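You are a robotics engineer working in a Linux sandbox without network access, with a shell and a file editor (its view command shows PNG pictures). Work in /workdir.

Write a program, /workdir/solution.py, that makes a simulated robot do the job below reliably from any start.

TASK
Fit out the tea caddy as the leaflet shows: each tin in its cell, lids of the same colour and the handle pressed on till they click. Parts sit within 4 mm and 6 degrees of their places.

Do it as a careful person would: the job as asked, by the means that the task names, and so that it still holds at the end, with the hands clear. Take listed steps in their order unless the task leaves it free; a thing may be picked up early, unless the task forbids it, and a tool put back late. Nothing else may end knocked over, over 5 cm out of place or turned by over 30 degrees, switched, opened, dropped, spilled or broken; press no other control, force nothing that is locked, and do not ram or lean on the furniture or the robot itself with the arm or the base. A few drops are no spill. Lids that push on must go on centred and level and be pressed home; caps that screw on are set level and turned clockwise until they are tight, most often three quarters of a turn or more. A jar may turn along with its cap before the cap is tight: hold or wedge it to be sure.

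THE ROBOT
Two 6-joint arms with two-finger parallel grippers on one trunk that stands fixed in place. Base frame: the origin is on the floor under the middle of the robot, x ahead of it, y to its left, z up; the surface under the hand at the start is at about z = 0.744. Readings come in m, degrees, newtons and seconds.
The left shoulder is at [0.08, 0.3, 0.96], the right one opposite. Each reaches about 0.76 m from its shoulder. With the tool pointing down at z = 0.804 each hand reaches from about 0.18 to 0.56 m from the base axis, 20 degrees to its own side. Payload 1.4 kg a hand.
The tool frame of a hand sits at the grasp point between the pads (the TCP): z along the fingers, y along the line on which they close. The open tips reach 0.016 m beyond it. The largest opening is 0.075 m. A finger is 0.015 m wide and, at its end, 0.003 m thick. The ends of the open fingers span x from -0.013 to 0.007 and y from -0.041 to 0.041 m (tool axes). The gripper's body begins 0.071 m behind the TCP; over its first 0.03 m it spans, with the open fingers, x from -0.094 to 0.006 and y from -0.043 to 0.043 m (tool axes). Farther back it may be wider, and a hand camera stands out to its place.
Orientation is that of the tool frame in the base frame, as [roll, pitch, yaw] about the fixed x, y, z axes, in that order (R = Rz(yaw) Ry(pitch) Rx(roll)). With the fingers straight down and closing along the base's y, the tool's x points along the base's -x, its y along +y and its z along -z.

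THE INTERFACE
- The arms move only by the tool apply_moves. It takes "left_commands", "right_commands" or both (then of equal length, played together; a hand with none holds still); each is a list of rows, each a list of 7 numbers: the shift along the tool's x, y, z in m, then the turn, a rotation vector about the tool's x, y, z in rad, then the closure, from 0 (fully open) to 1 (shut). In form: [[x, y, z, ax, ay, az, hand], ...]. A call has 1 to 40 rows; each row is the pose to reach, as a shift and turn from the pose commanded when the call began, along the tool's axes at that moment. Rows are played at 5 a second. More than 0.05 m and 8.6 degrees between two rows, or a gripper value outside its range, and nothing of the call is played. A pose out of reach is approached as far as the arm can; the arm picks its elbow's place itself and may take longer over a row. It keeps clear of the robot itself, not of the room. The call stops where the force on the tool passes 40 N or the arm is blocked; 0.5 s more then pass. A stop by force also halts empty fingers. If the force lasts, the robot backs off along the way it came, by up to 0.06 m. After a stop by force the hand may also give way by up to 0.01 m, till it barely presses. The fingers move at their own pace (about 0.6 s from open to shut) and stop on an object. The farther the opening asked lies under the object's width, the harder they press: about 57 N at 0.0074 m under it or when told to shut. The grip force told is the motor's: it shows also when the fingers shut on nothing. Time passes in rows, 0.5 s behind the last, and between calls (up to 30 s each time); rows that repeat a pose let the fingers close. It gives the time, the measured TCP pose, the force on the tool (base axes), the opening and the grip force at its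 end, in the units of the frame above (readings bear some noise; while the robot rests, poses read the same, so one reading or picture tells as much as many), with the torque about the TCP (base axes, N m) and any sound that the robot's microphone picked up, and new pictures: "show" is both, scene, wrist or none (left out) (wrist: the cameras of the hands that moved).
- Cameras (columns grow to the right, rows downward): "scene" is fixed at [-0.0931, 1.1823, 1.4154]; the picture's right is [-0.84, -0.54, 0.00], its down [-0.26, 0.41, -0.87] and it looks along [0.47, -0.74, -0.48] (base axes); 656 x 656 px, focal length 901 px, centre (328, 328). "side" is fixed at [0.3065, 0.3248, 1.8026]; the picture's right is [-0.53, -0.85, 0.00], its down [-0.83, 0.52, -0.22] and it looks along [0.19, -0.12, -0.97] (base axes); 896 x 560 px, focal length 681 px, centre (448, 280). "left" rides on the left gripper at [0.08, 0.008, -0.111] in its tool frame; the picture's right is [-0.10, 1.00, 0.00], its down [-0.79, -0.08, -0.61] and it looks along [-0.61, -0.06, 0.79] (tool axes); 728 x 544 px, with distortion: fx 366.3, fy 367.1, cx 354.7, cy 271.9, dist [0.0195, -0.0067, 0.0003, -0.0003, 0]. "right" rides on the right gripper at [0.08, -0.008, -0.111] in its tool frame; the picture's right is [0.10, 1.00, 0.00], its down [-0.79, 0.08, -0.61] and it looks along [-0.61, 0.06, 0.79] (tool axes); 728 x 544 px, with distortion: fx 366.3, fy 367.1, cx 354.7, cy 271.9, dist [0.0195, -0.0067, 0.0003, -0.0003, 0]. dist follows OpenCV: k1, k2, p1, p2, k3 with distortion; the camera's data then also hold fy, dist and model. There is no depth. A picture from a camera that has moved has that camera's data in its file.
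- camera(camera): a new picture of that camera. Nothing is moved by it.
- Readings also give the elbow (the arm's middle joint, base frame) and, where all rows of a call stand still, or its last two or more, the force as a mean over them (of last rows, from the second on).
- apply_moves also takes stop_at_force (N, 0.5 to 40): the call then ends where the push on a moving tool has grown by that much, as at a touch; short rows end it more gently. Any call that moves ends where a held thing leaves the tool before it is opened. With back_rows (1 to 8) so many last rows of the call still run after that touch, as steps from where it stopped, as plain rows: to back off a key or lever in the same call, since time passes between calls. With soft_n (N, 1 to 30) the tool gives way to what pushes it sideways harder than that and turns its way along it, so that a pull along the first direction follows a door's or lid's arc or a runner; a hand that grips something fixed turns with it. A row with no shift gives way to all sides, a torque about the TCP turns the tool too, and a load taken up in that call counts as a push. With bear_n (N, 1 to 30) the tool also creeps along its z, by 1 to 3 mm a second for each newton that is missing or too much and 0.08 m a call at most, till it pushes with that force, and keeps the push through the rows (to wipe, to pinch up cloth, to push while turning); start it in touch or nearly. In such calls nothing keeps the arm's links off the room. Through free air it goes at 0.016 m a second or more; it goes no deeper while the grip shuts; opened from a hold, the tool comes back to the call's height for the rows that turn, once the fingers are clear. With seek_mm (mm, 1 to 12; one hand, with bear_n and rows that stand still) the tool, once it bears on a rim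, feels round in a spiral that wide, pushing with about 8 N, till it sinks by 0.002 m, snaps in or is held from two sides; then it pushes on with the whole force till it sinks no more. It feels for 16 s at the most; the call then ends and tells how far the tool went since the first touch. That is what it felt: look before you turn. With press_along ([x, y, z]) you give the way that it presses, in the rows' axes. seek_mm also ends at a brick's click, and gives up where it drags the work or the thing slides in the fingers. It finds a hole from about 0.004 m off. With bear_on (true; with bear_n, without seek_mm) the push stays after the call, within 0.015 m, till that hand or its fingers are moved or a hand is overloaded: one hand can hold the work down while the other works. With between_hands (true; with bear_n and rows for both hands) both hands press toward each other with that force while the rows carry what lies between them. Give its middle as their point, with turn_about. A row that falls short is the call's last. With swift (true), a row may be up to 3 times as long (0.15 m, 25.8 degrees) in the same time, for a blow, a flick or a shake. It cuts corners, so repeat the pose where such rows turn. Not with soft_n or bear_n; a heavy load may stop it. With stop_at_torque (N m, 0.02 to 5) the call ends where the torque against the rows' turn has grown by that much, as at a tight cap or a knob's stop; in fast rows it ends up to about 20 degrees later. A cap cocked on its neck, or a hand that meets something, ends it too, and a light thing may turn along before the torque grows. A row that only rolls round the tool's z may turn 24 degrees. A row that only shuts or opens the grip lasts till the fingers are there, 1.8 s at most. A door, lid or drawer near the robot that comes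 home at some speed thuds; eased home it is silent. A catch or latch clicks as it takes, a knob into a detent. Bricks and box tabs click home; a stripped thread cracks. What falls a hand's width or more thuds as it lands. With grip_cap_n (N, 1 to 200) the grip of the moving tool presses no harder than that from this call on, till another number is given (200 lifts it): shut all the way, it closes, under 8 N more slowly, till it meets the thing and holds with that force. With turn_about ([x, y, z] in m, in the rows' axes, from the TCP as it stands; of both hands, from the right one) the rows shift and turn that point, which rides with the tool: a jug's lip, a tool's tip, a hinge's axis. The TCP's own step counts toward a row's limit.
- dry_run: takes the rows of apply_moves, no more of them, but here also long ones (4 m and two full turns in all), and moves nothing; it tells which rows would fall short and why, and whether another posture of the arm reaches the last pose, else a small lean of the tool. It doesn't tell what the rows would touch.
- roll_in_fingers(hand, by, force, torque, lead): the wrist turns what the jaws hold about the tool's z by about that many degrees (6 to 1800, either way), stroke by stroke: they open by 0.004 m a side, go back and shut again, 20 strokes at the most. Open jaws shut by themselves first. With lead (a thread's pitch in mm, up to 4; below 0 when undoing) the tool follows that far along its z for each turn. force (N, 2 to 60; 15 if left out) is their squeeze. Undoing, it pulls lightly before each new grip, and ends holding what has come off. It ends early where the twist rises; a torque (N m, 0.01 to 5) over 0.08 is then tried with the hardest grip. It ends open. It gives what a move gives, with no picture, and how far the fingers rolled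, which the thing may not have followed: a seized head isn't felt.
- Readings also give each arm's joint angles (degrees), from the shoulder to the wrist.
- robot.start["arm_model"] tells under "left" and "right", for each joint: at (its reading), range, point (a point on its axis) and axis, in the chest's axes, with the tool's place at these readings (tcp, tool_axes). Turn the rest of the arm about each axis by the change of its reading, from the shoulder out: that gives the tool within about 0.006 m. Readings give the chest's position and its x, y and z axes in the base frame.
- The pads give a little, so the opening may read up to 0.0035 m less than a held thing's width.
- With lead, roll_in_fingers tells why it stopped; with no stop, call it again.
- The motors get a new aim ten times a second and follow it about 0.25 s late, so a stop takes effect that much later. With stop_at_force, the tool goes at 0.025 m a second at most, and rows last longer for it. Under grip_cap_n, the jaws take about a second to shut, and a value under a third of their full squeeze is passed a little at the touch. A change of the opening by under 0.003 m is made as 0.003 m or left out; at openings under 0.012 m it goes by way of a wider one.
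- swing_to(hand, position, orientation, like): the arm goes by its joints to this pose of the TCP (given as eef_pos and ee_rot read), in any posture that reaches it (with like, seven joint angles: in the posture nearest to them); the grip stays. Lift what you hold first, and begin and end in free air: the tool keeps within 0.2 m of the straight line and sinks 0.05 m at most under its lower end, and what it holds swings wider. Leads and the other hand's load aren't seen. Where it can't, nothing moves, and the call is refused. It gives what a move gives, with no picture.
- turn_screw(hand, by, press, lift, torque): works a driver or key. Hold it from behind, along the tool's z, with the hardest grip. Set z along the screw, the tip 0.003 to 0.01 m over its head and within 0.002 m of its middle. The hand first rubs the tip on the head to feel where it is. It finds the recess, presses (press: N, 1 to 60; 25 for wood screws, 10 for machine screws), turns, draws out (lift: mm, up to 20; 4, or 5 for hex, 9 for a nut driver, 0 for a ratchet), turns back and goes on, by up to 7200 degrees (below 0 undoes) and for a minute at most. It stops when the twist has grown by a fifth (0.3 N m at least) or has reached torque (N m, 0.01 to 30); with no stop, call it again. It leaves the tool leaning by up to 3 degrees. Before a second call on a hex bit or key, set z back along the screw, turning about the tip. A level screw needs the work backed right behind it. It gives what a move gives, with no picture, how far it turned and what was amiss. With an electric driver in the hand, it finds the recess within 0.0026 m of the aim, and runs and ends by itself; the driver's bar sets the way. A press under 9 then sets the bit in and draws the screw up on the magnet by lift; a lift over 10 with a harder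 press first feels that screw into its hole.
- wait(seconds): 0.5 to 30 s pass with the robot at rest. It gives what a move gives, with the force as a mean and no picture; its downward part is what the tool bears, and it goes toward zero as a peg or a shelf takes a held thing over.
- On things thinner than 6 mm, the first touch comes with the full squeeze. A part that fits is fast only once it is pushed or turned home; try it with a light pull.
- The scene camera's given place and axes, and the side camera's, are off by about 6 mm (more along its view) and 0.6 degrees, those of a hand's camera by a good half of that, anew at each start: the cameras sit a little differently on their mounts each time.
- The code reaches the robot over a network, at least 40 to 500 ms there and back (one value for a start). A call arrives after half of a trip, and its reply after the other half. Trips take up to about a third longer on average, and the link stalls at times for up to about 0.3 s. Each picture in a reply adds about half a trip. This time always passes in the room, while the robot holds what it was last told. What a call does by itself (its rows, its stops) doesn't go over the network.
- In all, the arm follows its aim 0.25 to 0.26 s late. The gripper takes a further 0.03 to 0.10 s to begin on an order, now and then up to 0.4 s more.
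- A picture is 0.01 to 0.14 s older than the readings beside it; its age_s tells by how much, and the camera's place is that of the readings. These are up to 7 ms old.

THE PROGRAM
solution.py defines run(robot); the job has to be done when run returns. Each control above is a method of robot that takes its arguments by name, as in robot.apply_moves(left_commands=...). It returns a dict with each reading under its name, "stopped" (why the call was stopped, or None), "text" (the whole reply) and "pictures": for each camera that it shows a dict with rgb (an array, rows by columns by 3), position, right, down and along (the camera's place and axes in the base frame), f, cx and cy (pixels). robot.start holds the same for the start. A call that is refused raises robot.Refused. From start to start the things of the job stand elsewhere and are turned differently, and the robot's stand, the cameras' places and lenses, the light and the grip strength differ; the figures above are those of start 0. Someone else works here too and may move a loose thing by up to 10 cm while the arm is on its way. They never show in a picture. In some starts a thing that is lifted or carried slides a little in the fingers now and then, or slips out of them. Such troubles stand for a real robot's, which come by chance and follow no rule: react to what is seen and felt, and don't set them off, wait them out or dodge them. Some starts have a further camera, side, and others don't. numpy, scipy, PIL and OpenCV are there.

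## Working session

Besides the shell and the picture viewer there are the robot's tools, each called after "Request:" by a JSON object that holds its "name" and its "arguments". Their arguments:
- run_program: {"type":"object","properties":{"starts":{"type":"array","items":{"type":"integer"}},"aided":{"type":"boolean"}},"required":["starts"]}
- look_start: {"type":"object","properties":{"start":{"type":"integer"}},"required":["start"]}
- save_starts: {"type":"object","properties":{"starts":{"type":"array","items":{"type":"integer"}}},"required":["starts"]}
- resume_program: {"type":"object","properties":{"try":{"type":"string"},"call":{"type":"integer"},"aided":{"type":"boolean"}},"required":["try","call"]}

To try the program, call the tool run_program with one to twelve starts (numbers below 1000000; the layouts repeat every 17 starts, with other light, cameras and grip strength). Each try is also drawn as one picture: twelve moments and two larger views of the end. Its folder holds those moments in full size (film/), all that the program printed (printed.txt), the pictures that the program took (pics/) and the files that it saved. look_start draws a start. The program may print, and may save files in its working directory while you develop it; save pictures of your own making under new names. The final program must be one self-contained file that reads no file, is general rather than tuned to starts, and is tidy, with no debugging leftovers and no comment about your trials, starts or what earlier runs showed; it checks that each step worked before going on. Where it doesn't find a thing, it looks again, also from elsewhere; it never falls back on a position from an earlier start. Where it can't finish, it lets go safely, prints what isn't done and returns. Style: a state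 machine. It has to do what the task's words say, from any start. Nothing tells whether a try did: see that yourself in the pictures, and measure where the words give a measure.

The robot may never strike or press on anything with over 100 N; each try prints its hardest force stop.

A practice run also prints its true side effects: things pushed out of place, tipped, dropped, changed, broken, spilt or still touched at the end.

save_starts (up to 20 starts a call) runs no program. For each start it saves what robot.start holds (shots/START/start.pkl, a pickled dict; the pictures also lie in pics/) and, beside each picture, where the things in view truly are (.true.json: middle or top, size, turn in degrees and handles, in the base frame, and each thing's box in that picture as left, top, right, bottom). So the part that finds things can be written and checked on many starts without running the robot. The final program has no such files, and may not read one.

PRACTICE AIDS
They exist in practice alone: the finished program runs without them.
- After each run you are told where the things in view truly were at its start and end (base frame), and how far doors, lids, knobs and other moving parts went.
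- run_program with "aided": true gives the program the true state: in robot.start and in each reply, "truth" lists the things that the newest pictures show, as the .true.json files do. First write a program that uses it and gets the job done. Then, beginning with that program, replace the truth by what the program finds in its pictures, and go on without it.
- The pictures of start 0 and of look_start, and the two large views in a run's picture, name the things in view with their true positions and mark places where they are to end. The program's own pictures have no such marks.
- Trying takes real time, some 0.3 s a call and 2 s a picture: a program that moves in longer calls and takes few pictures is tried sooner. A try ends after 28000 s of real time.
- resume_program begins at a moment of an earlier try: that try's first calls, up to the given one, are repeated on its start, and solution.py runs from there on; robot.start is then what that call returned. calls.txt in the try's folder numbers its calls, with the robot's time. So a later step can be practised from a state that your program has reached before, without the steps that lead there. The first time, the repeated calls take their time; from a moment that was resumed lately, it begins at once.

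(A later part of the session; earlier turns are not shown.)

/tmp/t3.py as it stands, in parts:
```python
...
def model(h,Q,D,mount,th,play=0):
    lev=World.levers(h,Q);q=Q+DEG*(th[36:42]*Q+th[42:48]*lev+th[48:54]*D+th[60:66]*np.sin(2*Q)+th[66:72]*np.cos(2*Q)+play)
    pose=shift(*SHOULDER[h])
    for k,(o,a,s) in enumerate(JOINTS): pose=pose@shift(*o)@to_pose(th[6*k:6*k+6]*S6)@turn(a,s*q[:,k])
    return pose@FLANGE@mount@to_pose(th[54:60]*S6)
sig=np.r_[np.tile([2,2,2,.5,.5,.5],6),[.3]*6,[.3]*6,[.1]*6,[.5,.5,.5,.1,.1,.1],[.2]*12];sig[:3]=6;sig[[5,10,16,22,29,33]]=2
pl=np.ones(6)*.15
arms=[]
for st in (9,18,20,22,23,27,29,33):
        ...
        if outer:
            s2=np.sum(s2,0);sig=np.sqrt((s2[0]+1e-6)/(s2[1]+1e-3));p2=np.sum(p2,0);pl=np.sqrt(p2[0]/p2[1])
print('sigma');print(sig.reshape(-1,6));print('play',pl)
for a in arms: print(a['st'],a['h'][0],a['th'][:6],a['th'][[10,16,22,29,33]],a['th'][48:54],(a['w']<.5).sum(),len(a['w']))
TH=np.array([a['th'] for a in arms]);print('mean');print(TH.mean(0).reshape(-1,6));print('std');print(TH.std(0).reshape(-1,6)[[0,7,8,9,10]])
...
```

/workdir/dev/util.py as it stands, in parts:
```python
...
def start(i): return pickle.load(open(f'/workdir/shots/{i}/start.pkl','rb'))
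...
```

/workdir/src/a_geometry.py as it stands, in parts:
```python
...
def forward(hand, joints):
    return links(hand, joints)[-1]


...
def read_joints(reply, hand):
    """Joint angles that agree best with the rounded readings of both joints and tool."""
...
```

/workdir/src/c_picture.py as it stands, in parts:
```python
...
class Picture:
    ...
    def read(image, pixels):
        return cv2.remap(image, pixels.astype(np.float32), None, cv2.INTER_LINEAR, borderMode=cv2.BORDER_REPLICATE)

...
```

```bash
cd /workdir && cat >> /tmp/t3.py <<'E'
TH=np.array([a['th'] for a in arms]);print('mean');print(TH.mean(0).reshape(-1,6));print('std');print(TH.std(0).reshape(-1,6)[[0,7,8,9,10]])
for a in arms:
    t=a['th'];s=util.start(a['st']);q=read_joints(s,a['h']);off=np.array([t[5],t[10],t[16],t[22],-t[29]-t[35],t[33]])
    M=model(a['h'],q[None],np.zeros((1,6)),np.eye(4),t)[0]
    print(a['st'],a['h'][0],np.round(q[0]/DEG),'base',t[:3],'off',off,'err at start',M[:3,3]-forward(a['h'],q)[:3,3],'sag',t[[43,45]])
E
export OMP_NUM_THREADS=1; python3 /tmp/t3.py | tail -35
```

```text
mean
[[ 0.52  0.12 -0.65 -0.04 -0.84  0.09]
 [ 0.    0.   -0.1  -0.    0.06  0.  ]
 [ 0.    0.    0.51 -0.    0.13  0.  ]
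 [ 0.23  0.   -0.   -0.    0.29 -0.  ]
 [ 0.    0.    0.26  0.01  0.   -0.01]
 [-0.   -0.    0.24 -0.63  0.05 -0.18]
 [ 0.    0.    0.    0.   -0.09  0.  ]
 [ 0.    0.53 -0.    2.14 -0.   -0.01]
 [-0.18 -0.05 -0.01 -0.05 -0.06 -0.07]
 [ 0.    0.48  0.1  -0.14  0.    0.01]
 [ 0.01  0.    0.    0.01 -0.23  0.  ]
 [-0.01  0.02  0.   -0.   -0.    0.  ]]
std
[[10.64  2.43  1.38  0.19  0.31  0.46]
 [ 0.    0.21  0.    0.43  0.04  0.03]
 [ 0.01  0.02  0.01  0.02  0.01  0.01]
 [ 0.    0.2   0.28  0.05  0.    0.03]
 [ 0.02  0.    0.    0.03  0.08  0.  ]]
9 l -24.0 base [-0.75 -2.22 -0.51] off [ 0.17 -0.05  0.1   0.07 -0.18  1.82] err at start [-0.65  0.49  0.84] sag [0.65 2.21]
9 r -22.0 base [-20.9   -1.59   1.71] off [ 0.16  0.09 -0.12 -4.82  0.25  1.31] err at start [-1.19 -7.34  0.73] sag [0.57 1.62]
18 l -31.0 base [14.1   4.87 -2.46] off [ 0.72  0.07  0.47  3.46  2.29 -1.88] err at start [-0.46  9.32  2.74] sag [0.01 2.09]
18 r 14.0 base [ 7.41 -2.59 -0.57] off [0.37 0.07 0.15 1.62 0.83 1.76] err at start [ 0.34 -3.5   0.69] sag [0.55 2.59]
20 l 40.0 base [ 0.39  0.01 -1.14] off [-0.45  0.1   0.19  0.67 -1.81 -3.05] err at start [-3.41 -0.38  1.54] sag [0.67 1.56]
20 r -26.0 base [ 8.77  0.08 -1.  ] off [ 0.57  0.03  0.23  1.94  1.48 -0.91] err at start [-0.29  2.15  2.01] sag [0.53 2.36]
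22 l -10.0 base [ 0.46 -1.2  -0.08] off [-0.18  0.1  -0.04  0.41 -0.87  0.47] err at start [-0.31  1.48  2.27] sag [0.65 2.78]
22 r -18.0 base [-2.98 -1.31  1.65] off [ 0.03  0.06  0.58 -1.03 -0.12 -0.79] err at start [-0.65 -1.73  1.95] sag [0.42 1.5 ]
23 l 29.0 base [ 0.27  3.25 -3.24] off [ 0.61 -0.03 -0.18  0.64  1.7  -2.44] err at start [-0.1  -0.88 -0.33] sag [0.44 2.37]
23 r -37.0 base [ 6.33  0.44 -0.57] off [ 0.36  0.13  0.35  1.18  0.84 -2.1 ] err at start [1.04 1.71 0.67] sag [0.76 2.94]
27 l -29.0 base [ 2.92  3.08 -0.8 ] off [0.76 0.03 0.42 0.91 3.13 2.6 ] err at start [-3.4   2.3   1.66] sag [0.78 1.85]
27 r 33.0 base [22.8   1.7  -2.94] off [-0.08  0.09  0.34  5.46  0.44 -1.31] err at start [  3.17 -13.03   1.69] sag [0.51 1.56]
29 l -10.0 base [-1.    3.13 -0.61] off [ 0.13  0.18  0.38 -0.19  0.75 -2.62] err at start [-0.52 -0.8   1.07] sag [0.78 2.54]
29 r -21.0 base [-11.18  -3.36   0.8 ] off [-0.79 -0.03 -0.23 -2.49 -2.56 -0.31] err at start [ 1.03 -3.56  0.57] sag [0.11 2.24]
33 l -28.0 base [-18.54   0.65   0.52] off [-0.2  -0.02 -0.44 -3.45 -0.46 -1.34] err at start [-3.14 -7.64  0.75] sag [0.36 2.01]
33 r 32.0 base [ 0.18 -3.02 -1.12] off [-0.71  0.07 -0.06  0.32 -2.69 -1.28] err at start [-2.44 -0.2   0.84] sag [0.65 1.99]
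```

```bash
cd /workdir && python3 - <<'E'
s=open('/tmp/t3.py').read()
s=s.replace("pl=np.ones(6)*.15","pl=np.ones(6)*.15\nkeep=np.zeros(72,bool);keep[[0,1,2,3,4,5,10,16,22,29,33,43,44,45,48,49,50,51,52,53,54,55,56,57,58,59]]=True;sig[~keep]=1e-4")
s=s.replace("p2=np.sum(p2,0)","sig[~keep]=1e-4;p2=np.sum(p2,0)")
s=s[:s.index("for a in arms: print(a['st']")]+"TH=np.array([a['th'] for a in arms]);print(np.nonzero(keep)[0]);print(TH.mean(0)[keep]);print(TH.std(0)[keep]);print(np.median(np.concatenate([a['chi'] for a in arms])))"
open('/tmp/t4.py','w').write(s)
E
export OMP_NUM_THREADS=1; python3 /tmp/t4.py | tail -5
```

```text
play [0.02 0.   0.04 0.07 0.11 0.  ]
[ 0  1  2  3  4  5 10 16 22 29 33 43 44 45 48 49 50 51 52 53 54 55 56 57 58 59]
[ 0.32  0.2  -0.22 -0.03 -0.66  0.06  0.26  0.    0.29 -0.2  -0.63  0.35 -0.1   2.26 -0.18 -0.05 -0.01 -0.05 -0.1  -0.07  0.    0.73 -0.19 -0.11  0.    0.01]
[10.45  2.39  1.75  0.21  0.31  0.47  0.28  0.23  2.38  1.57  1.68  0.19  0.14  0.4   0.01  0.02  0.01  0.03  0.02  0.01  0.    0.23  0.26  0.07  0.    0.04]
3.5208339421829153
```

```bash
cd /workdir && ls && ls src dev && cat src/a_geometry.py src/b_shapes.py
```

```text
dev
pics
runs
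shots
solution.py
src
start0
v
dev:
base0.py
base1.py
kin0.py
lay.py
lib.py
util.py
vis0.py

src:
a_geometry.py
b_shapes.py
c_picture.py
d_world.py
"""Fit out a tea caddy: dividers, six tins, their lids and the handle.

The hand cameras find the things and, by fitting their edges, calibrate the arms as the work goes
on. A planner picks hands and grips on a height map of the table, and a state machine carries out
and checks each step. Lengths are in millimetres, angles in radians, poses are 4 x 4 matrices.
"""
from dataclasses import dataclass
from functools import cached_property
from itertools import product

import cv2
import numpy as np
from numpy.linalg import inv, norm, solve
from scipy.optimize import linear_sum_assignment
from scipy.spatial import ConvexHull
from scipy.spatial.transform import Rotation

DEG = np.pi / 180
SIDES = (-1, 1)
HANDS = ("left", "right")
OTHER = {"left": "right", "right": "left"}
RANDOM = np.random.default_rng(0)


# ---------------------------------------------------------------- geometry

def shift(x=0.0, y=0.0, z=0.0):
    offset = np.stack(np.broadcast_arrays(x, y, z), -1)
    pose = np.tile(np.eye(4), offset.shape[:-1] + (1, 1))
    pose[..., :3, 3] = offset
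    return pose


def turn(axis, angle):
    i, j = {"x": (1, 2), "y": (2, 0), "z": (0, 1)}[axis]
    pose = np.tile(np.eye(4), np.shape(angle) + (1, 1))
    pose[..., i, i] = pose[..., j, j] = np.cos(angle)
    pose[..., j, i] = np.sin(angle)
    pose[..., i, j] = -np.sin(angle)
    return pose


def to_pose(vector):
    """The pose for a shift followed by a rotation vector."""
    vector = np.array(vector, float)
    pose = shift(*vector[..., :3].T)
    pose[..., :3, :3] = Rotation.from_rotvec(vector[..., 3:]).as_matrix()
    return pose


def to_vector(pose):
    return np.concatenate([pose[..., :3, 3], Rotation.from_matrix(pose[..., :3, :3]).as_rotvec()], -1)


def rotate(pose, vectors):
    return vectors @ np.swapaxes(pose[..., :3, :3], -1, -2)


def carry(pose, points):
    return rotate(pose, np.asarray(points, float)) + pose[..., None, :3, 3]


def adjoint(pose):
    """Takes a small motion from a pose's own axes to those of its parent."""
    matrix = np.zeros((6, 6))
    matrix[:3, :3] = matrix[3:, 3:] = pose[:3, :3]
    matrix[:3, 3:] = np.cross(pose[:3, 3], pose[:3, :3].T).T
    return matrix


def unit(vectors):
    return vectors / (norm(vectors, axis=-1, keepdims=True) + 1e-12)


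def heading(pose):
    return np.arctan2(pose[1, 0], pose[0, 0])


def lean(pose):
    return np.arccos(np.clip(pose[..., 2, 2], -1, 1))


def upright(pose):
    return shift(*pose[:3, 3]) @ turn("z", heading(pose))


def grid(*axes):
    return np.stack(np.meshgrid(*axes, indexing="ij"), -1).reshape(-1, len(axes)).astype(float)


# ---------------------------------------------------------------- the arms' kinematics

SHOULDER = {"left": np.array([60.0, 300.0, 960.0]), "right": np.array([60.0, -300.0, 960.0])}
UPPER_ARM, FOREARM, FOREARM_BEND = 264.0, np.hypot(245, 60), np.arctan2(245, 60)
JOINTS = (((0, 0, 0), "z", 1), ((20, 0, 0), "y", 1), ((0, 0, UPPER_ARM), "y", 1),
          ((245, 0, 60), "y", 1), ((74, 0, 0), "z", -1), ((0, 0, 0), "x", 1))
FLANGE = shift(166.3, 0, -44) @ turn("y", 90 * DEG)
LOWEST = np.array([-120, -80, -72, -85, -85, -114]) * DEG
HIGHEST = np.array([120, 112, 80, 85, 85, 114]) * DEG


def links(hand, joints):
    """The poses of the six joints and of the tool."""
    pose, poses = shift(*SHOULDER[hand]), []
    for k, (offset, axis, sign) in enumerate(JOINTS):
        pose = pose @ shift(*offset) @ turn(axis, sign * joints[..., k])
        poses.append(pose)
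    return poses + [pose @ FLANGE]


def forward(hand, joints):
    return links(hand, joints)[-1]


def jacobian(hand, joints):
    """The tool's motion, in its own axes, for each joint's turn."""
    *poses, tool = links(hand, joints)
    return np.array([sign * adjoint(inv(tool) @ pose)[:, 3 + "xyz".index(axis)]
                     for pose, (_, axis, sign) in zip(poses, JOINTS)]).T


def bend(out, up):
    """Shoulder and elbow angles that put the wrist so far out and up from the shoulder."""
    cosine = (out ** 2 + up ** 2 - UPPER_ARM ** 2 - FOREARM ** 2) / (2 * UPPER_ARM * FOREARM)
    elbow = np.arccos(np.clip(cosine, -1, 1))
    inner = np.arctan2(FOREARM * np.sin(elbow), UPPER_ARM + FOREARM * np.cos(elbow))
    return np.arctan2(out, up) - inner, elbow - FOREARM_BEND


def inverse(hand, tool):
    wrist = shift(*-SHOULDER[hand]) @ tool @ inv(FLANGE)
    swing = np.arctan2(wrist[..., 1, 3], wrist[..., 0, 3])
    wrist = turn("z", -swing) @ wrist
    yaw = -np.arcsin(np.clip(wrist[..., 1, 0], -1, 1))
    pitch = np.arctan2(-wrist[..., 2, 0], wrist[..., 0, 0])
    rest = turn("z", yaw) @ turn("y", -pitch) @ wrist
    roll = np.arctan2(rest[..., 2, 1], rest[..., 1, 1])
    shoulder, elbow = bend(wrist[..., 0, 3] - 20 - 74 * np.cos(pitch), wrist[..., 2, 3] + 74 * np.sin(pitch))
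    return np.stack([swing, shoulder, elbow, pitch - shoulder - elbow, yaw, roll], -1)


def leeway(joints):
    """How far the joints are from their nearest limit."""
    return np.minimum(joints - LOWEST, HIGHEST - joints).min(-1)


def raised(joints, height):
    """The posture with the hand lifted, and drawn in as far as the reach demands."""
    upper, fore = joints[1], joints[1] + joints[2] + FOREARM_BEND
    out = UPPER_ARM * np.sin(upper) + FOREARM * np.sin(fore)
    up = UPPER_ARM * np.cos(upper) + FOREARM * np.cos(fore)
    reach = max(np.hypot(out, up), 505)
    up = min(up + height, 480)
    shoulder, elbow = bend(min(out, np.sqrt(reach ** 2 - up ** 2)), up)
    lifted = np.r_[joints[0], shoulder, elbow, joints[1:4].sum() - shoulder - elbow, joints[4:]]
    return np.clip(lifted, np.minimum(LOWEST, joints), np.maximum(HIGHEST, joints))


def read_tool(reply, hand):
    tool = shift(*np.array(reply[hand + "_eef_pos"]) * 1000)
    tool[:3, :3] = Rotation.from_euler("xyz", reply[hand + "_ee_rot"], degrees=True).as_matrix()
    return tool


def read_joints(reply, hand):
    """Joint angles that agree best with the rounded readings of both joints and tool."""
    joints = (np.array(reply[hand + "_joint angles"])[[0, 1, 3, 4, 5, 6]] - [0, 0, 90, 0, 90, 0]) * DEG
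    if hand == "left":
        joints *= [-1, 1, 1, 1, -1, -1]
    scale = np.repeat([1, 1 / DEG], 3)
    error = to_vector(inv(forward(hand, joints)) @ read_tool(reply, hand)) * scale
    slopes = jacobian(hand, joints) * scale[:, None] * DEG
    return joints + solve(slopes.T @ slopes + np.eye(6), slopes.T @ error) * DEG


# ---------------------------------------------------------------- shapes

EDGE_SPACING = 4.0


class Shape:
    """Convex solids, and the lines, rings (radius, z) and round flanks (radius, z0, z1) that show."""

    def __init__(self, solids, lines=(), rings=(), flanks=()):
        self.solids = [np.array(solid, float) for solid in solids]
        self.lines, self.rings, self.flanks = lines, rings, flanks
        corners = np.vstack(self.solids)
        self.low, self.high = corners.min(0), corners.max(0)
        self.middle = (self.low + self.high) / 2
        self.radius = norm(corners - self.middle, axis=1).max()

    @staticmethod
    def sample(lines):
        samples = [np.zeros((0, 6))]
        for start, end in np.array(lines, float).reshape(-1, 2, 3):
            count = max(1, int(norm(end - start) / EDGE_SPACING))
            share = (np.arange(count)[:, None] + 0.5) / count
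            samples.append(np.c_[start + share * (end - start), np.tile(unit(end - start), (count, 1))])
        return np.vstack(samples)

    @cached_property
    def fixed_edges(self):
        angle = np.arange(0, 360, 9) * DEG
        cos, sin, zero = np.cos(angle), np.sin(angle), 0 * angle
        return np.vstack([self.sample(self.lines)]
                         + [np.c_[radius * cos, radius * sin, z + zero, -sin, cos, zero] for radius, z in self.rings])

    def edges(self, eye):
        """Points and directions of the edges as seen from the eye."""
        lines = []
        for (radius, bottom, top), side in product(self.flanks, SIDES):
            if norm(eye[:2]) > radius:
                angle = np.arctan2(eye[1], eye[0]) + side * np.arccos(radius / norm(eye[:2]))
                lines.append([(radius * np.cos(angle), radius * np.sin(angle), z) for z in (bottom, top)])
        return np.vstack([self.fixed_edges, self.sample(lines)])

    @cached_property
    def faces(self):
        planes = [np.unique(ConvexHull(solid).equations.round(5), axis=0) for solid in self.solids]
        return np.vstack(planes), np.cumsum([0] + [len(p) for p in planes[:-1]])

    def hides(self, points, eye, margin):
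        planes, starts = self.faces
        outside = points @ planes[:, :3].T + planes[:, 3] - margin
        rate = (eye - points) @ planes[:, :3].T + 1e-9
        crossing = -outside / rate
        enter = np.maximum.reduceat(np.where(rate < 0, crossing, 0), starts, axis=1)
        leave = np.minimum.reduceat(np.where(rate > 0, crossing, 1), starts, axis=1)
        return (np.maximum(enter, 0) < np.minimum(leave, 1)).any(1)


def box(x, y, z):
    """Corners of a box; a single number stands for a span to both sides of zero."""
    return grid(*[(-span, span) if np.isscalar(span) else span for span in (x, y, z)])


def wires(corners):
    corners = np.unique(corners, axis=0)
    return [(a, b) for k, a in enumerate(corners) for b in corners[:k] if (a != b).sum() == 1]


def drum(*rings):
    angles = np.arange(0, 360, 20) * DEG
    return np.array([(radius * np.cos(a), radius * np.sin(a), z) for radius, z in rings for a in angles])


RIM, FLOOR, PITCH = 44.0, 6.0, 59.2


def caddy_shape():
    length, width, inner_length, inner_width, groove, depth = 105.0, 64.5, 86.4, 56.9, 3.15, 3.5
    solids = [box(length, width, (0, FLOOR))]
    lines = wires(box(length, width, (0, RIM))) + wires(box(inner_length, inner_width, (FLOOR, FLOOR)))
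    for side in SIDES:
        solids += [box(length, (side * inner_width, side * width), (0, RIM)),
                   box((side * inner_length, side * length), width, (0, RIM))]
        lines += wires(box((side * 96.0, side * 101.4), 8.8, (RIM, RIM)))
        along = [-inner_length, *(x * PITCH / 2 + dx * groove for x, dx in product(SIDES, SIDES)), inner_length]
        across = [-inner_width, -groove, groove, inner_width]
        for stops, inward in (([(x, side * inner_width, RIM) for x in along], (0, side * depth, 0)),
                              ([(side * inner_length, y, RIM) for y in across], (side * depth, 0, 0))):
            stops = np.array(stops)
            lines += [*stops.reshape(-1, 2, 3), *(stops[1:-1] + inward).reshape(-1, 2, 3)]
            lines += [(stop, (*stop[:2], FLOOR)) for stop in stops[1:-1]]
    return Shape(solids, lines)


def gripper_shape(opening):
    """A finger's corners are given as x, the distance behind the pad's face, and z."""
    tip, knee, hip = (7.05, 2.85, 15.9), (7.15, 7.6, -11.15), (7.5, 25.1, -53.9)
    heel, ankle, root = (-3.85, 0, 15.9), (-16.65, 0, 2.1), (-50.05, 2.25, -35)
    waist = [knee, (7, 0, -11), (-28, 1, -11), (-28, 7, -11)]
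    pieces = [[tip, (7, 0, 15.9), heel, (-3.85, 2.8, 15.9), ankle, *waist],
              [*waist, root, hip, (7, 2, -54), (-68, 3, -54), (-68, 25, -54)]]
    outline = np.array([(tip, knee), (knee, hip), ((7.05, 0, 15.9), heel), (heel, ankle), (ankle, root)])
    solids = [box((-96, 6), 43, (-84, -66)), drum((29, -84), (29, -195)) - (44, 0, 0)]
    lines = []
    for side in SIDES:
        solids += [(np.array(piece) + (0, opening / 2, 0)) * (1, side, 1)
                   for piece in (*pieces, box((-96, 7.4), (2, 25), (-68, -54)))]
        lines += list((outline + (0, opening / 2, 0)) * (1, side, 1))
    return Shape(solids + [box((-96, 7.4), opening / 2 + 3, (-70, -62))], lines)


def tin_shape(g=(25, 37, 55, 60, 23.5, 22, 71, 0.5)):
    return Shape([drum((g[0], 0), (g[0], g[3])), drum((g[4], g[3]), (g[4], 69), (g[5], g[6]))],
                 rings=[(g[0], g[7]), (g[0], g[1]), (g[0], g[2]), (g[4], g[3]), (g[5], g[6])], flanks=[(g[0], 0, g[3]), (g[4], g[3], 69)])


def lid_shape(g=(26, 12.5, 24.5, 14, 0)):
    return Shape([drum((g[0], 0), (g[0], g[1]), (g[2], g[3]))], rings=[(g[0], g[4]), (g[0], g[1]), (g[2], g[3])], flanks=[(g[0], 0, g[1])])


CADDY = caddy_shape()
TIN, LID = tin_shape(), lid_shape()
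```

```bash
cd /workdir && cat src/c_picture.py src/d_world.py dev/lib.py
```

```text
# ---------------------------------------------------------------- pictures

class Picture:
    """A camera's picture, with the readings of the arms at that moment."""

    def __init__(self, name, data, stance):
        self.camera, self.stance, self.rgb = name + " camera", stance, np.asarray(data["rgb"], np.uint8)
        self.size = np.array(self.rgb.shape[1::-1])
        self.focal = np.array([data["f"], data.get("fy", data["f"])])
        self.centre = np.array([data["cx"], data["cy"]]) - 0.5
        self.distortion = np.array(data.get("dist", np.zeros(5)), float)
        self.told_pose = shift(*np.array(data["position"]) * 1000)
        axes = np.array([data["right"], data["down"], data["along"]]).T
        self.told_pose[:3, :3] = Rotation.from_matrix(axes).as_matrix()

    def project(self, points):
        k1, k2, p1, p2, k3 = self.distortion
        depth = np.maximum(points[..., 2], 1)
        x, y = points[..., 0] / depth, points[..., 1] / depth
        r = np.minimum(x * x + y * y, 2.5)
        gain = 1 + r * (k1 + r * (k2 + r * k3)) + np.clip(2 * p1 * y + 2 * p2 * x, -0.1, 0.1)
        return np.stack([x * gain + p2 * r, y * gain + p1 * r], -1) * self.focal + self.centre

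    def rays(self, pixels):
        matrix = np.array([[self.focal[0], 0, self.centre[0]], [0, self.focal[1], self.centre[1]], [0, 0, 1]])
        flat = cv2.undistortPoints(np.array(pixels, float).reshape(-1, 1, 2), matrix, self.distortion)[:, 0]
        return np.c_[flat, np.ones(len(flat))]

    def shows(self, points):
        pixels = self.project(points)
        return (points[..., 2] > 20) & ((pixels > 4) & (pixels < self.size - 5)).all(-1)

    @staticmethod
    def read(image, pixels):
        return cv2.remap(image, pixels.astype(np.float32), None, cv2.INTER_LINEAR, borderMode=cv2.BORDER_REPLICATE)

    @cached_property
    def light(self):
        return cv2.GaussianBlur((self.rgb / np.float32(255)) ** 2, (0, 0), 0.7)

    @cached_property
    def slopes(self):
        """The colour gradient's tensor at four scales."""
        image, levels = cv2.GaussianBlur(self.rgb.astype(np.float32), (0, 0), 0.7), []
        for _ in range(4):
            across, down = (cv2.Sobel(image, cv2.CV_32F, *order, scale=1 / 8) for order in ((1, 0), (0, 1)))
            levels.append(np.dstack([np.einsum("ijk,ijk->ij", a, b)
                                     for a, b in ((across, across), (across, down), (down, down))]))
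            image = cv2.pyrDown(image)
        return levels

    def trace(self, pose, edges):
        """Where edges fall in the picture, their normals there and the pixels to a millimetre."""
        points = carry(pose, edges[:, :3])
        pixels = self.project(points)
        along = self.project(points + 0.1 * rotate(pose, edges[:, 3:])) - pixels
        return pixels, unit(along)[..., ::-1] * (1, -1), norm(along, axis=-1) * 10

    def support(self, pixels, normals, level):
        """From 0 to 1, how clearly the picture has an edge of that direction at each pixel."""
        xx, xy, yy = np.moveaxis(self.read(self.slopes[level], pixels / 2 ** level), -1, 0)
        u, v = normals[..., 0], normals[..., 1]
        over = np.abs(xx * u * u + 2 * xy * u * v + yy * v * v)
        contrast = np.maximum(np.sqrt(over) - 2 * np.sqrt(np.abs(xx + yy - over)), 0)
        return contrast / (contrast + 4)

    def nearest_edges(self, pixels, normals, reach):
        """The distance along each normal to the most likely edge, and that edge's contrast."""
        def profile(steps):
            spots = pixels[:, None] + steps[..., None] * normals[:, None]
            return sum(self.read(self.light, spots + k * normals[:, None, ::-1] * (1, -1)) for k in (-1.5, 0, 1.5)) / 3

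        steps = np.arange(-reach - 2, reach + 2.1, 0.5)
        shade = 255 * np.sqrt(profile(steps[None]))
        contrast = norm(shade[:, 4:] - shade[:, :-4], axis=2)
        peaks = contrast[:, 1:-1] * (contrast[:, 1:-1] >= np.maximum(contrast[:, 2:], contrast[:, :-2]))
        best = (peaks * np.exp(-0.5 * (steps[3:-3] / (0.7 * reach)) ** 2)).argmax(1)
        distance = steps[3:-3][best]
        for _ in range(2):
            light = profile(distance[:, None] + np.arange(-2, 3))
            slope = light[:, 2:] - light[:, :-2]
            before, at, after = (slope * slope[:, 1:2]).sum(2).T
            distance = distance + np.clip(0.5 * (before - after) / np.minimum(before - 2 * at + after, -1e-9), -0.6, 0.6)
        return distance, peaks[np.arange(len(best)), best]


# ---------------------------------------------------------------- what is where

def spread(x=0.0, y=0.0, z=0.0, roll=0.0, pitch=0.0, yaw=0.0):
    """The covariance for standard deviations in millimetres and degrees."""
    return np.diag(np.array([x, y, z, roll * DEG, pitch * DEG, yaw * DEG]) ** 2)


JOINT_OFFSET = np.diag((np.array([0.8, 1.0, 1.0, 2.5, 2.5, 2.5]) * DEG) ** 2)
JOINT_SAG = np.diag((np.array([0, 0.4, 0.4, 0.6, 0, 0]) * DEG) ** 2)
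JOINT_PLAY = np.diag((np.array([0.17, 0.1, 0.1, 0.17, 0.2, 0.2]) * DEG) ** 2)
MODEL_ERROR = spread(0.12, 0.12, 0.12, 0.08, 0.08, 0.08)


@dataclass
class Body:
    parent: str
    pose: np.ndarray
    shape: Shape


@dataclass
class Match:
    """A shape fitted to a picture: its pose before the camera and how firmly the picture tells that."""
    score: float = 0.0
    share: float = 0.0
    surprise: float = 0.0
    pose: np.ndarray = None
    information: np.ndarray = None
    pull: np.ndarray = None


class World:
    """A Kalman filter over the arms' errors, the cameras' mounts and the poses of the things."""

    def __init__(self, stance):
        self.bodies, self.spans, self.values, self.covariance = {}, {}, {}, np.zeros((0, 0))
        self.stance = dict(stance)
        for hand in HANDS:
            for name, covariance in (("offset", JOINT_OFFSET), ("sag", JOINT_SAG), ("play", JOINT_PLAY)):
                self.values[f"{hand} {name}"] = np.zeros(6)
                self.forget(f"{hand} {name}", covariance)
            self.put(hand + " gripper", hand, np.eye(4), spread(), gripper_shape(stance[hand][1]))

    def forget(self, name, covariance):
        if name not in self.spans:
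            self.spans[name] = slice(len(self.covariance), len(self.covariance) + 6)
            self.covariance = np.pad(self.covariance, (0, 6))
        span = self.spans[name]
        self.covariance[span] = self.covariance[:, span] = 0
        self.covariance[span, span] = covariance

    def loosen(self, name, covariance):
        self.covariance[self.spans[name], self.spans[name]] += covariance

    def put(self, name, parent, pose, covariance, shape=None):
        known = self.bodies.get(name)
        self.bodies[name] = Body(parent, pose, shape or (known and known.shape))
        self.forget(name, covariance)

    def take_stance(self, stance):
        """Follows the arms to their joint angles and openings; a joint's play is drawn anew as it turns."""
        for hand, (joints, opening) in stance.items():
            span = self.spans[hand + " play"]
            kept = np.exp(-np.abs(joints - self.stance[hand][0]) / (2 * DEG))
            self.values[hand + " play"] *= kept
            self.covariance[span] *= kept[:, None]
            self.covariance[:, span] *= kept
            self.loosen(hand + " play", JOINT_PLAY * (1 - kept ** 2))
            if opening != self.stance[hand][1]:
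                self.bodies[hand + " gripper"].shape = gripper_shape(opening)
        self.stance = dict(stance)

    @staticmethod
    def levers(hand, joints):
        *poses, tool = links(hand, joints)
        outward = poses[0][..., :2, 0]
        weight = (tool @ shift(-44, 0, -100))[..., :2, 3]
        return np.stack([((weight - pose[..., :2, 3]) * outward).sum(-1) / 400 for pose in poses], -1)

    def joint_error(self, hand, joints):
        """What the true joint angles have beyond their readings."""
        values = self.values
        return values[hand + " offset"] + values[hand + " play"] + values[hand + " sag"] * self.levers(hand, joints)

    def locate(self, name):
        """A body's pose, and its motion in its own axes for a change of each unknown."""
        slopes = np.zeros((6, len(self.covariance)))
        if name is None:
            return np.eye(4), slopes
        if name in HANDS:
            joints = self.stance[name][0]
            true = joints + self.joint_error(name, joints)
            slopes[:, self.spans[name + " offset"]] = slopes[:, self.spans[name + " play"]] = arm = jacobian(name, true)
            slopes[:, self.spans[name + " sag"]] = arm * self.levers(name, joints)
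            return forward(name, true), slopes
        body = self.bodies[name]
        parent, slopes = self.locate(body.parent)
        slopes = adjoint(inv(body.pose)) @ slopes
        slopes[:, self.spans[name]] += np.eye(6)
        return parent @ body.pose, slopes

    def pose(self, name):
        if name is None:
            return np.eye(4)
        if name in HANDS:
            joints = self.stance[name][0]
            return forward(name, joints + self.joint_error(name, joints))
        return self.pose(self.bodies[name].parent) @ self.bodies[name].pose

    def relation(self, frame, name):
        (origin, origin_slopes), (pose, slopes) = self.locate(frame), self.locate(name)
        relative = inv(origin) @ pose
        return relative, slopes - adjoint(inv(relative)) @ origin_slopes

    def doubt(self, frame, name):
        slopes = self.relation(frame, name)[1]
        return slopes @ self.covariance @ slopes.T

    def unhidden(self, eye, points, owner=None):
        """Which points no body hides from the eye."""
        seen = np.ones(len(points), bool)
        sight = unit(points - eye)
        for name, body in self.bodies.items():
            if body.shape:
                pose = self.pose(name)
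                middle = carry(pose, [body.shape.middle]) - eye
                near = seen & (norm(np.cross(sight, middle), axis=1) < body.shape.radius + 2)
                if near.any():
                    local = carry(inv(pose), np.vstack([eye, points[near]]))
                    seen[near] = ~body.shape.hides(local[1:], local[0], -0.3 if name == owner else 1.0)
        return seen

    def visible_edges(self, picture, name, motion):
        """The edges in sight if the body had moved so, and their share of those that face the camera."""
        shape, camera = self.bodies[name].shape, self.pose(picture.camera)
        pose = self.pose(name) @ to_pose(motion)
        eye = (inv(pose) @ camera)[:3, 3]
        edges = shape.edges(eye)
        edges = edges[~shape.hides(edges[:, :3], eye, -0.3)]
        points = carry(pose, edges[:, :3])
        self.bodies[name].shape = None
        seen = picture.shows(carry(inv(camera), points)) & self.unhidden(camera[:3, 3], points)
        self.bodies[name].shape = shape
        return edges[seen], seen.mean()

    def match(self, picture, name):
        """Fits a body to a picture within what is known of its pose."""
        pose, covariance = self.relation(picture.camera, name)[0], self.doubt(picture.camera, name) + MODEL_ERROR
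        edges, share = self.visible_edges(picture, name, np.zeros(6))
        if len(edges) < 12:
            return Match(share=share)
        matches = [self.refine(picture, name, pose, covariance, motion)
                   for motion in likely_motions(picture, pose, covariance, edges)]
        return max(matches, key=lambda match: match.score - 0.002 * match.surprise)

    def refine(self, picture, name, pose, covariance, motion):
        edges, share = self.visible_edges(picture, name, motion)
        if len(edges) < 12:
            return Match(share=share)
        prior, nudges = inv(covariance), np.vstack([np.zeros(6), np.diag([1e-2] * 3 + [1e-4] * 3)])
        for reach in (5, 3, 2, 1.5):
            pixels, normals, scale = picture.trace(pose @ to_pose(motion), edges)
            distance, contrast = picture.nearest_edges(pixels, normals, reach)
            length = np.minimum(scale * EDGE_SPACING / 5, 1)
            moved = picture.project(carry(pose @ to_pose(motion) @ to_pose(nudges), edges[:, :3]))
            slopes = ((moved[1:] - moved[0]) * normals).sum(-1).T / np.diag(nudges[1:])
            misfit = distance
            for _ in range(4):
                weights = length * np.clip((contrast - 5) / 25, 0, 1) / (1 + (2 * misfit / reach) ** 2) ** 2 / 0.6 ** 2
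                information = slopes.T @ (slopes * weights[:, None])
                step = solve(information + prior, slopes.T @ (weights * distance) - prior @ motion)
                misfit = distance - slopes @ step
            motion = to_vector(to_pose(motion) @ to_pose(step))
        support = picture.support((pixels + distance[:, None] * normals)[None], normals[None], 0)[0]
        agreement = np.minimum(2.5 * support, 1) / (1 + misfit ** 4)
        score = (agreement * length).sum() / (length.sum() + 2)
        return Match(score, share, motion @ prior @ motion, pose @ to_pose(motion), information,
                     slopes.T @ (weights * misfit))

    def absorb(self, picture, name, match):
        total = np.zeros(len(self.covariance))
        for _ in range(3):
            pose, slopes = self.relation(picture.camera, name)
            motion = to_vector(inv(pose) @ match.pose)
            shared = self.covariance @ slopes.T
            gain = shared @ inv(np.eye(6) + match.information @ (slopes @ shared + MODEL_ERROR))
            change = gain @ (match.information @ (motion + slopes @ total) + match.pull) - total
            total += change
            for key, value in self.values.items():
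                value += change[self.spans[key]]
            for key, body in self.bodies.items():
                body.pose = body.pose @ to_pose(change[self.spans[key]])
            if norm(motion[:3]) < 2:
                break
        self.covariance -= gain @ match.information @ shared.T
        self.covariance = (self.covariance + self.covariance.T) / 2


def likely_motions(picture, pose, covariance, edges):
    """A coarse-to-fine search for the motions that bring a body's edges onto the picture's."""
    edges = edges[::1 + len(edges) // 130]
    root, prior = np.linalg.cholesky(covariance), inv(covariance)
    pixels = picture.project(carry(pose @ to_pose(np.vstack([np.zeros(6), root.T])), edges[:, :3]))
    blur = np.sqrt(np.median(((pixels[1:] - pixels[0]) ** 2).sum((0, 2))))
    best, width = np.zeros((1, 6)), 1.3
    if blur < 1.5:
        return best
    top = int(np.clip(np.log2(blur / 1.5), 0, 3))
    for level in (top, *range(top, -1, -1)):
        motions = np.vstack([best, np.resize(best, (300, 6)) + width * RANDOM.normal(size=(300, 6)) @ root.T])
        pixels, normals, _ = picture.trace(pose @ to_pose(motions), edges)
        scores = picture.support(pixels, normals, level).mean(1) - 0.002 * (motions @ prior * motions).sum(1)
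        kept = []
        while len(kept) < 8 and np.isfinite(scores.max()):
            kept.append(scores.argmax())
            scores[np.abs(pixels[:, ::8] - pixels[kept[-1], ::8]).mean((1, 2)) < 0.7 * 2 ** level] = -np.inf
        best, width = motions[kept], min(0.6, 1.5 * 2 ** level / blur)
    return np.vstack([best[:2], np.zeros(6)])
import glob,sys,pickle,time
sys.path.insert(0,'/workdir/dev')
import util
from util import things,mont
for _f in sorted(glob.glob('/workdir/src/[a-y]_*.py')): exec(compile(open(_f).read(),_f,'exec'))
np.set_printoptions(precision=2,suppress=True,linewidth=200)
def stance_of(r): return {h:(read_joints(r,h),r[h+'_width']*1e3) for h in HANDS}
def load(path,tags=None):
    out=[];truth={}
    for k,(tag,qc,r) in enumerate(pickle.load(open(path+'/log.pkl','rb'))):
        for t in r.get('truth') or []: truth.setdefault((t['name'],) if 'short' not in t['name'] else (t['name'],tuple(np.round(t['centre'],2))),t)
        if tags and tag not in tags or 'left_width' not in r: continue
        for c,d in (r.get('pictures') or {}).items():
            if c in HANDS:
                p=Picture(c,d,stance_of(r));p.tag=tag;p.k=k;out.append(p)
    return out,list(truth.values())
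def new_world(pics):
    w=World(pics[0].stance)
    for h in HANDS:
        p=next((p for p in pics if p.camera==h+' camera'),None)
        if p: w.put(p.camera,h,inv(forward(h,p.stance[h][0]))@p.told_pose,spread(2.5,2.5,3.5,.35,.35,.35))
    w.put('table',None,shift(z=742),spread(z=7))
    return w
def overlay(w,p,names=None,z=1,g=.8):
    im=cv2.resize((255*(p.rgb[:,:,::-1]/255)**g).astype(np.uint8),None,fx=z,fy=z,interpolation=cv2.INTER_CUBIC)
    for n,b in list(w.bodies.items()):
        if b.shape and (not names or n in names):
            e,_=w.visible_edges(p,n,np.zeros(6))
            for u in p.project(carry(inv(w.pose(p.camera))@w.pose(n),e[:,:3])): cv2.circle(im,tuple(np.round(((u+.5)*z-.5)*16).astype(int).tolist()),14,(255,0,255) if b.parent in HANDS else (0,255,0),-1,cv2.LINE_AA,4)
    return im
def put_truth(w,truth,only=None):
    for t in truth:
        n=t['name'];c=np.array(t['centre'])*1e3
        if n=='tea caddy':
            if 'caddy' not in w.bodies: w.put('caddy','table',shift(*c[:2])@turn('z',t['yaw']*DEG),spread(.3,.3,yaw=.3),CADDY)
        elif only: pass
        elif 'tea tin' in n: w.put(n.split()[0]+' tin','table',shift(*c[:2]),spread(.3,.3),TIN)
        elif 'tin lid' in n: w.put(n.split()[0]+' lid','table',shift(*c[:2]),spread(.3,.3),LID)
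```

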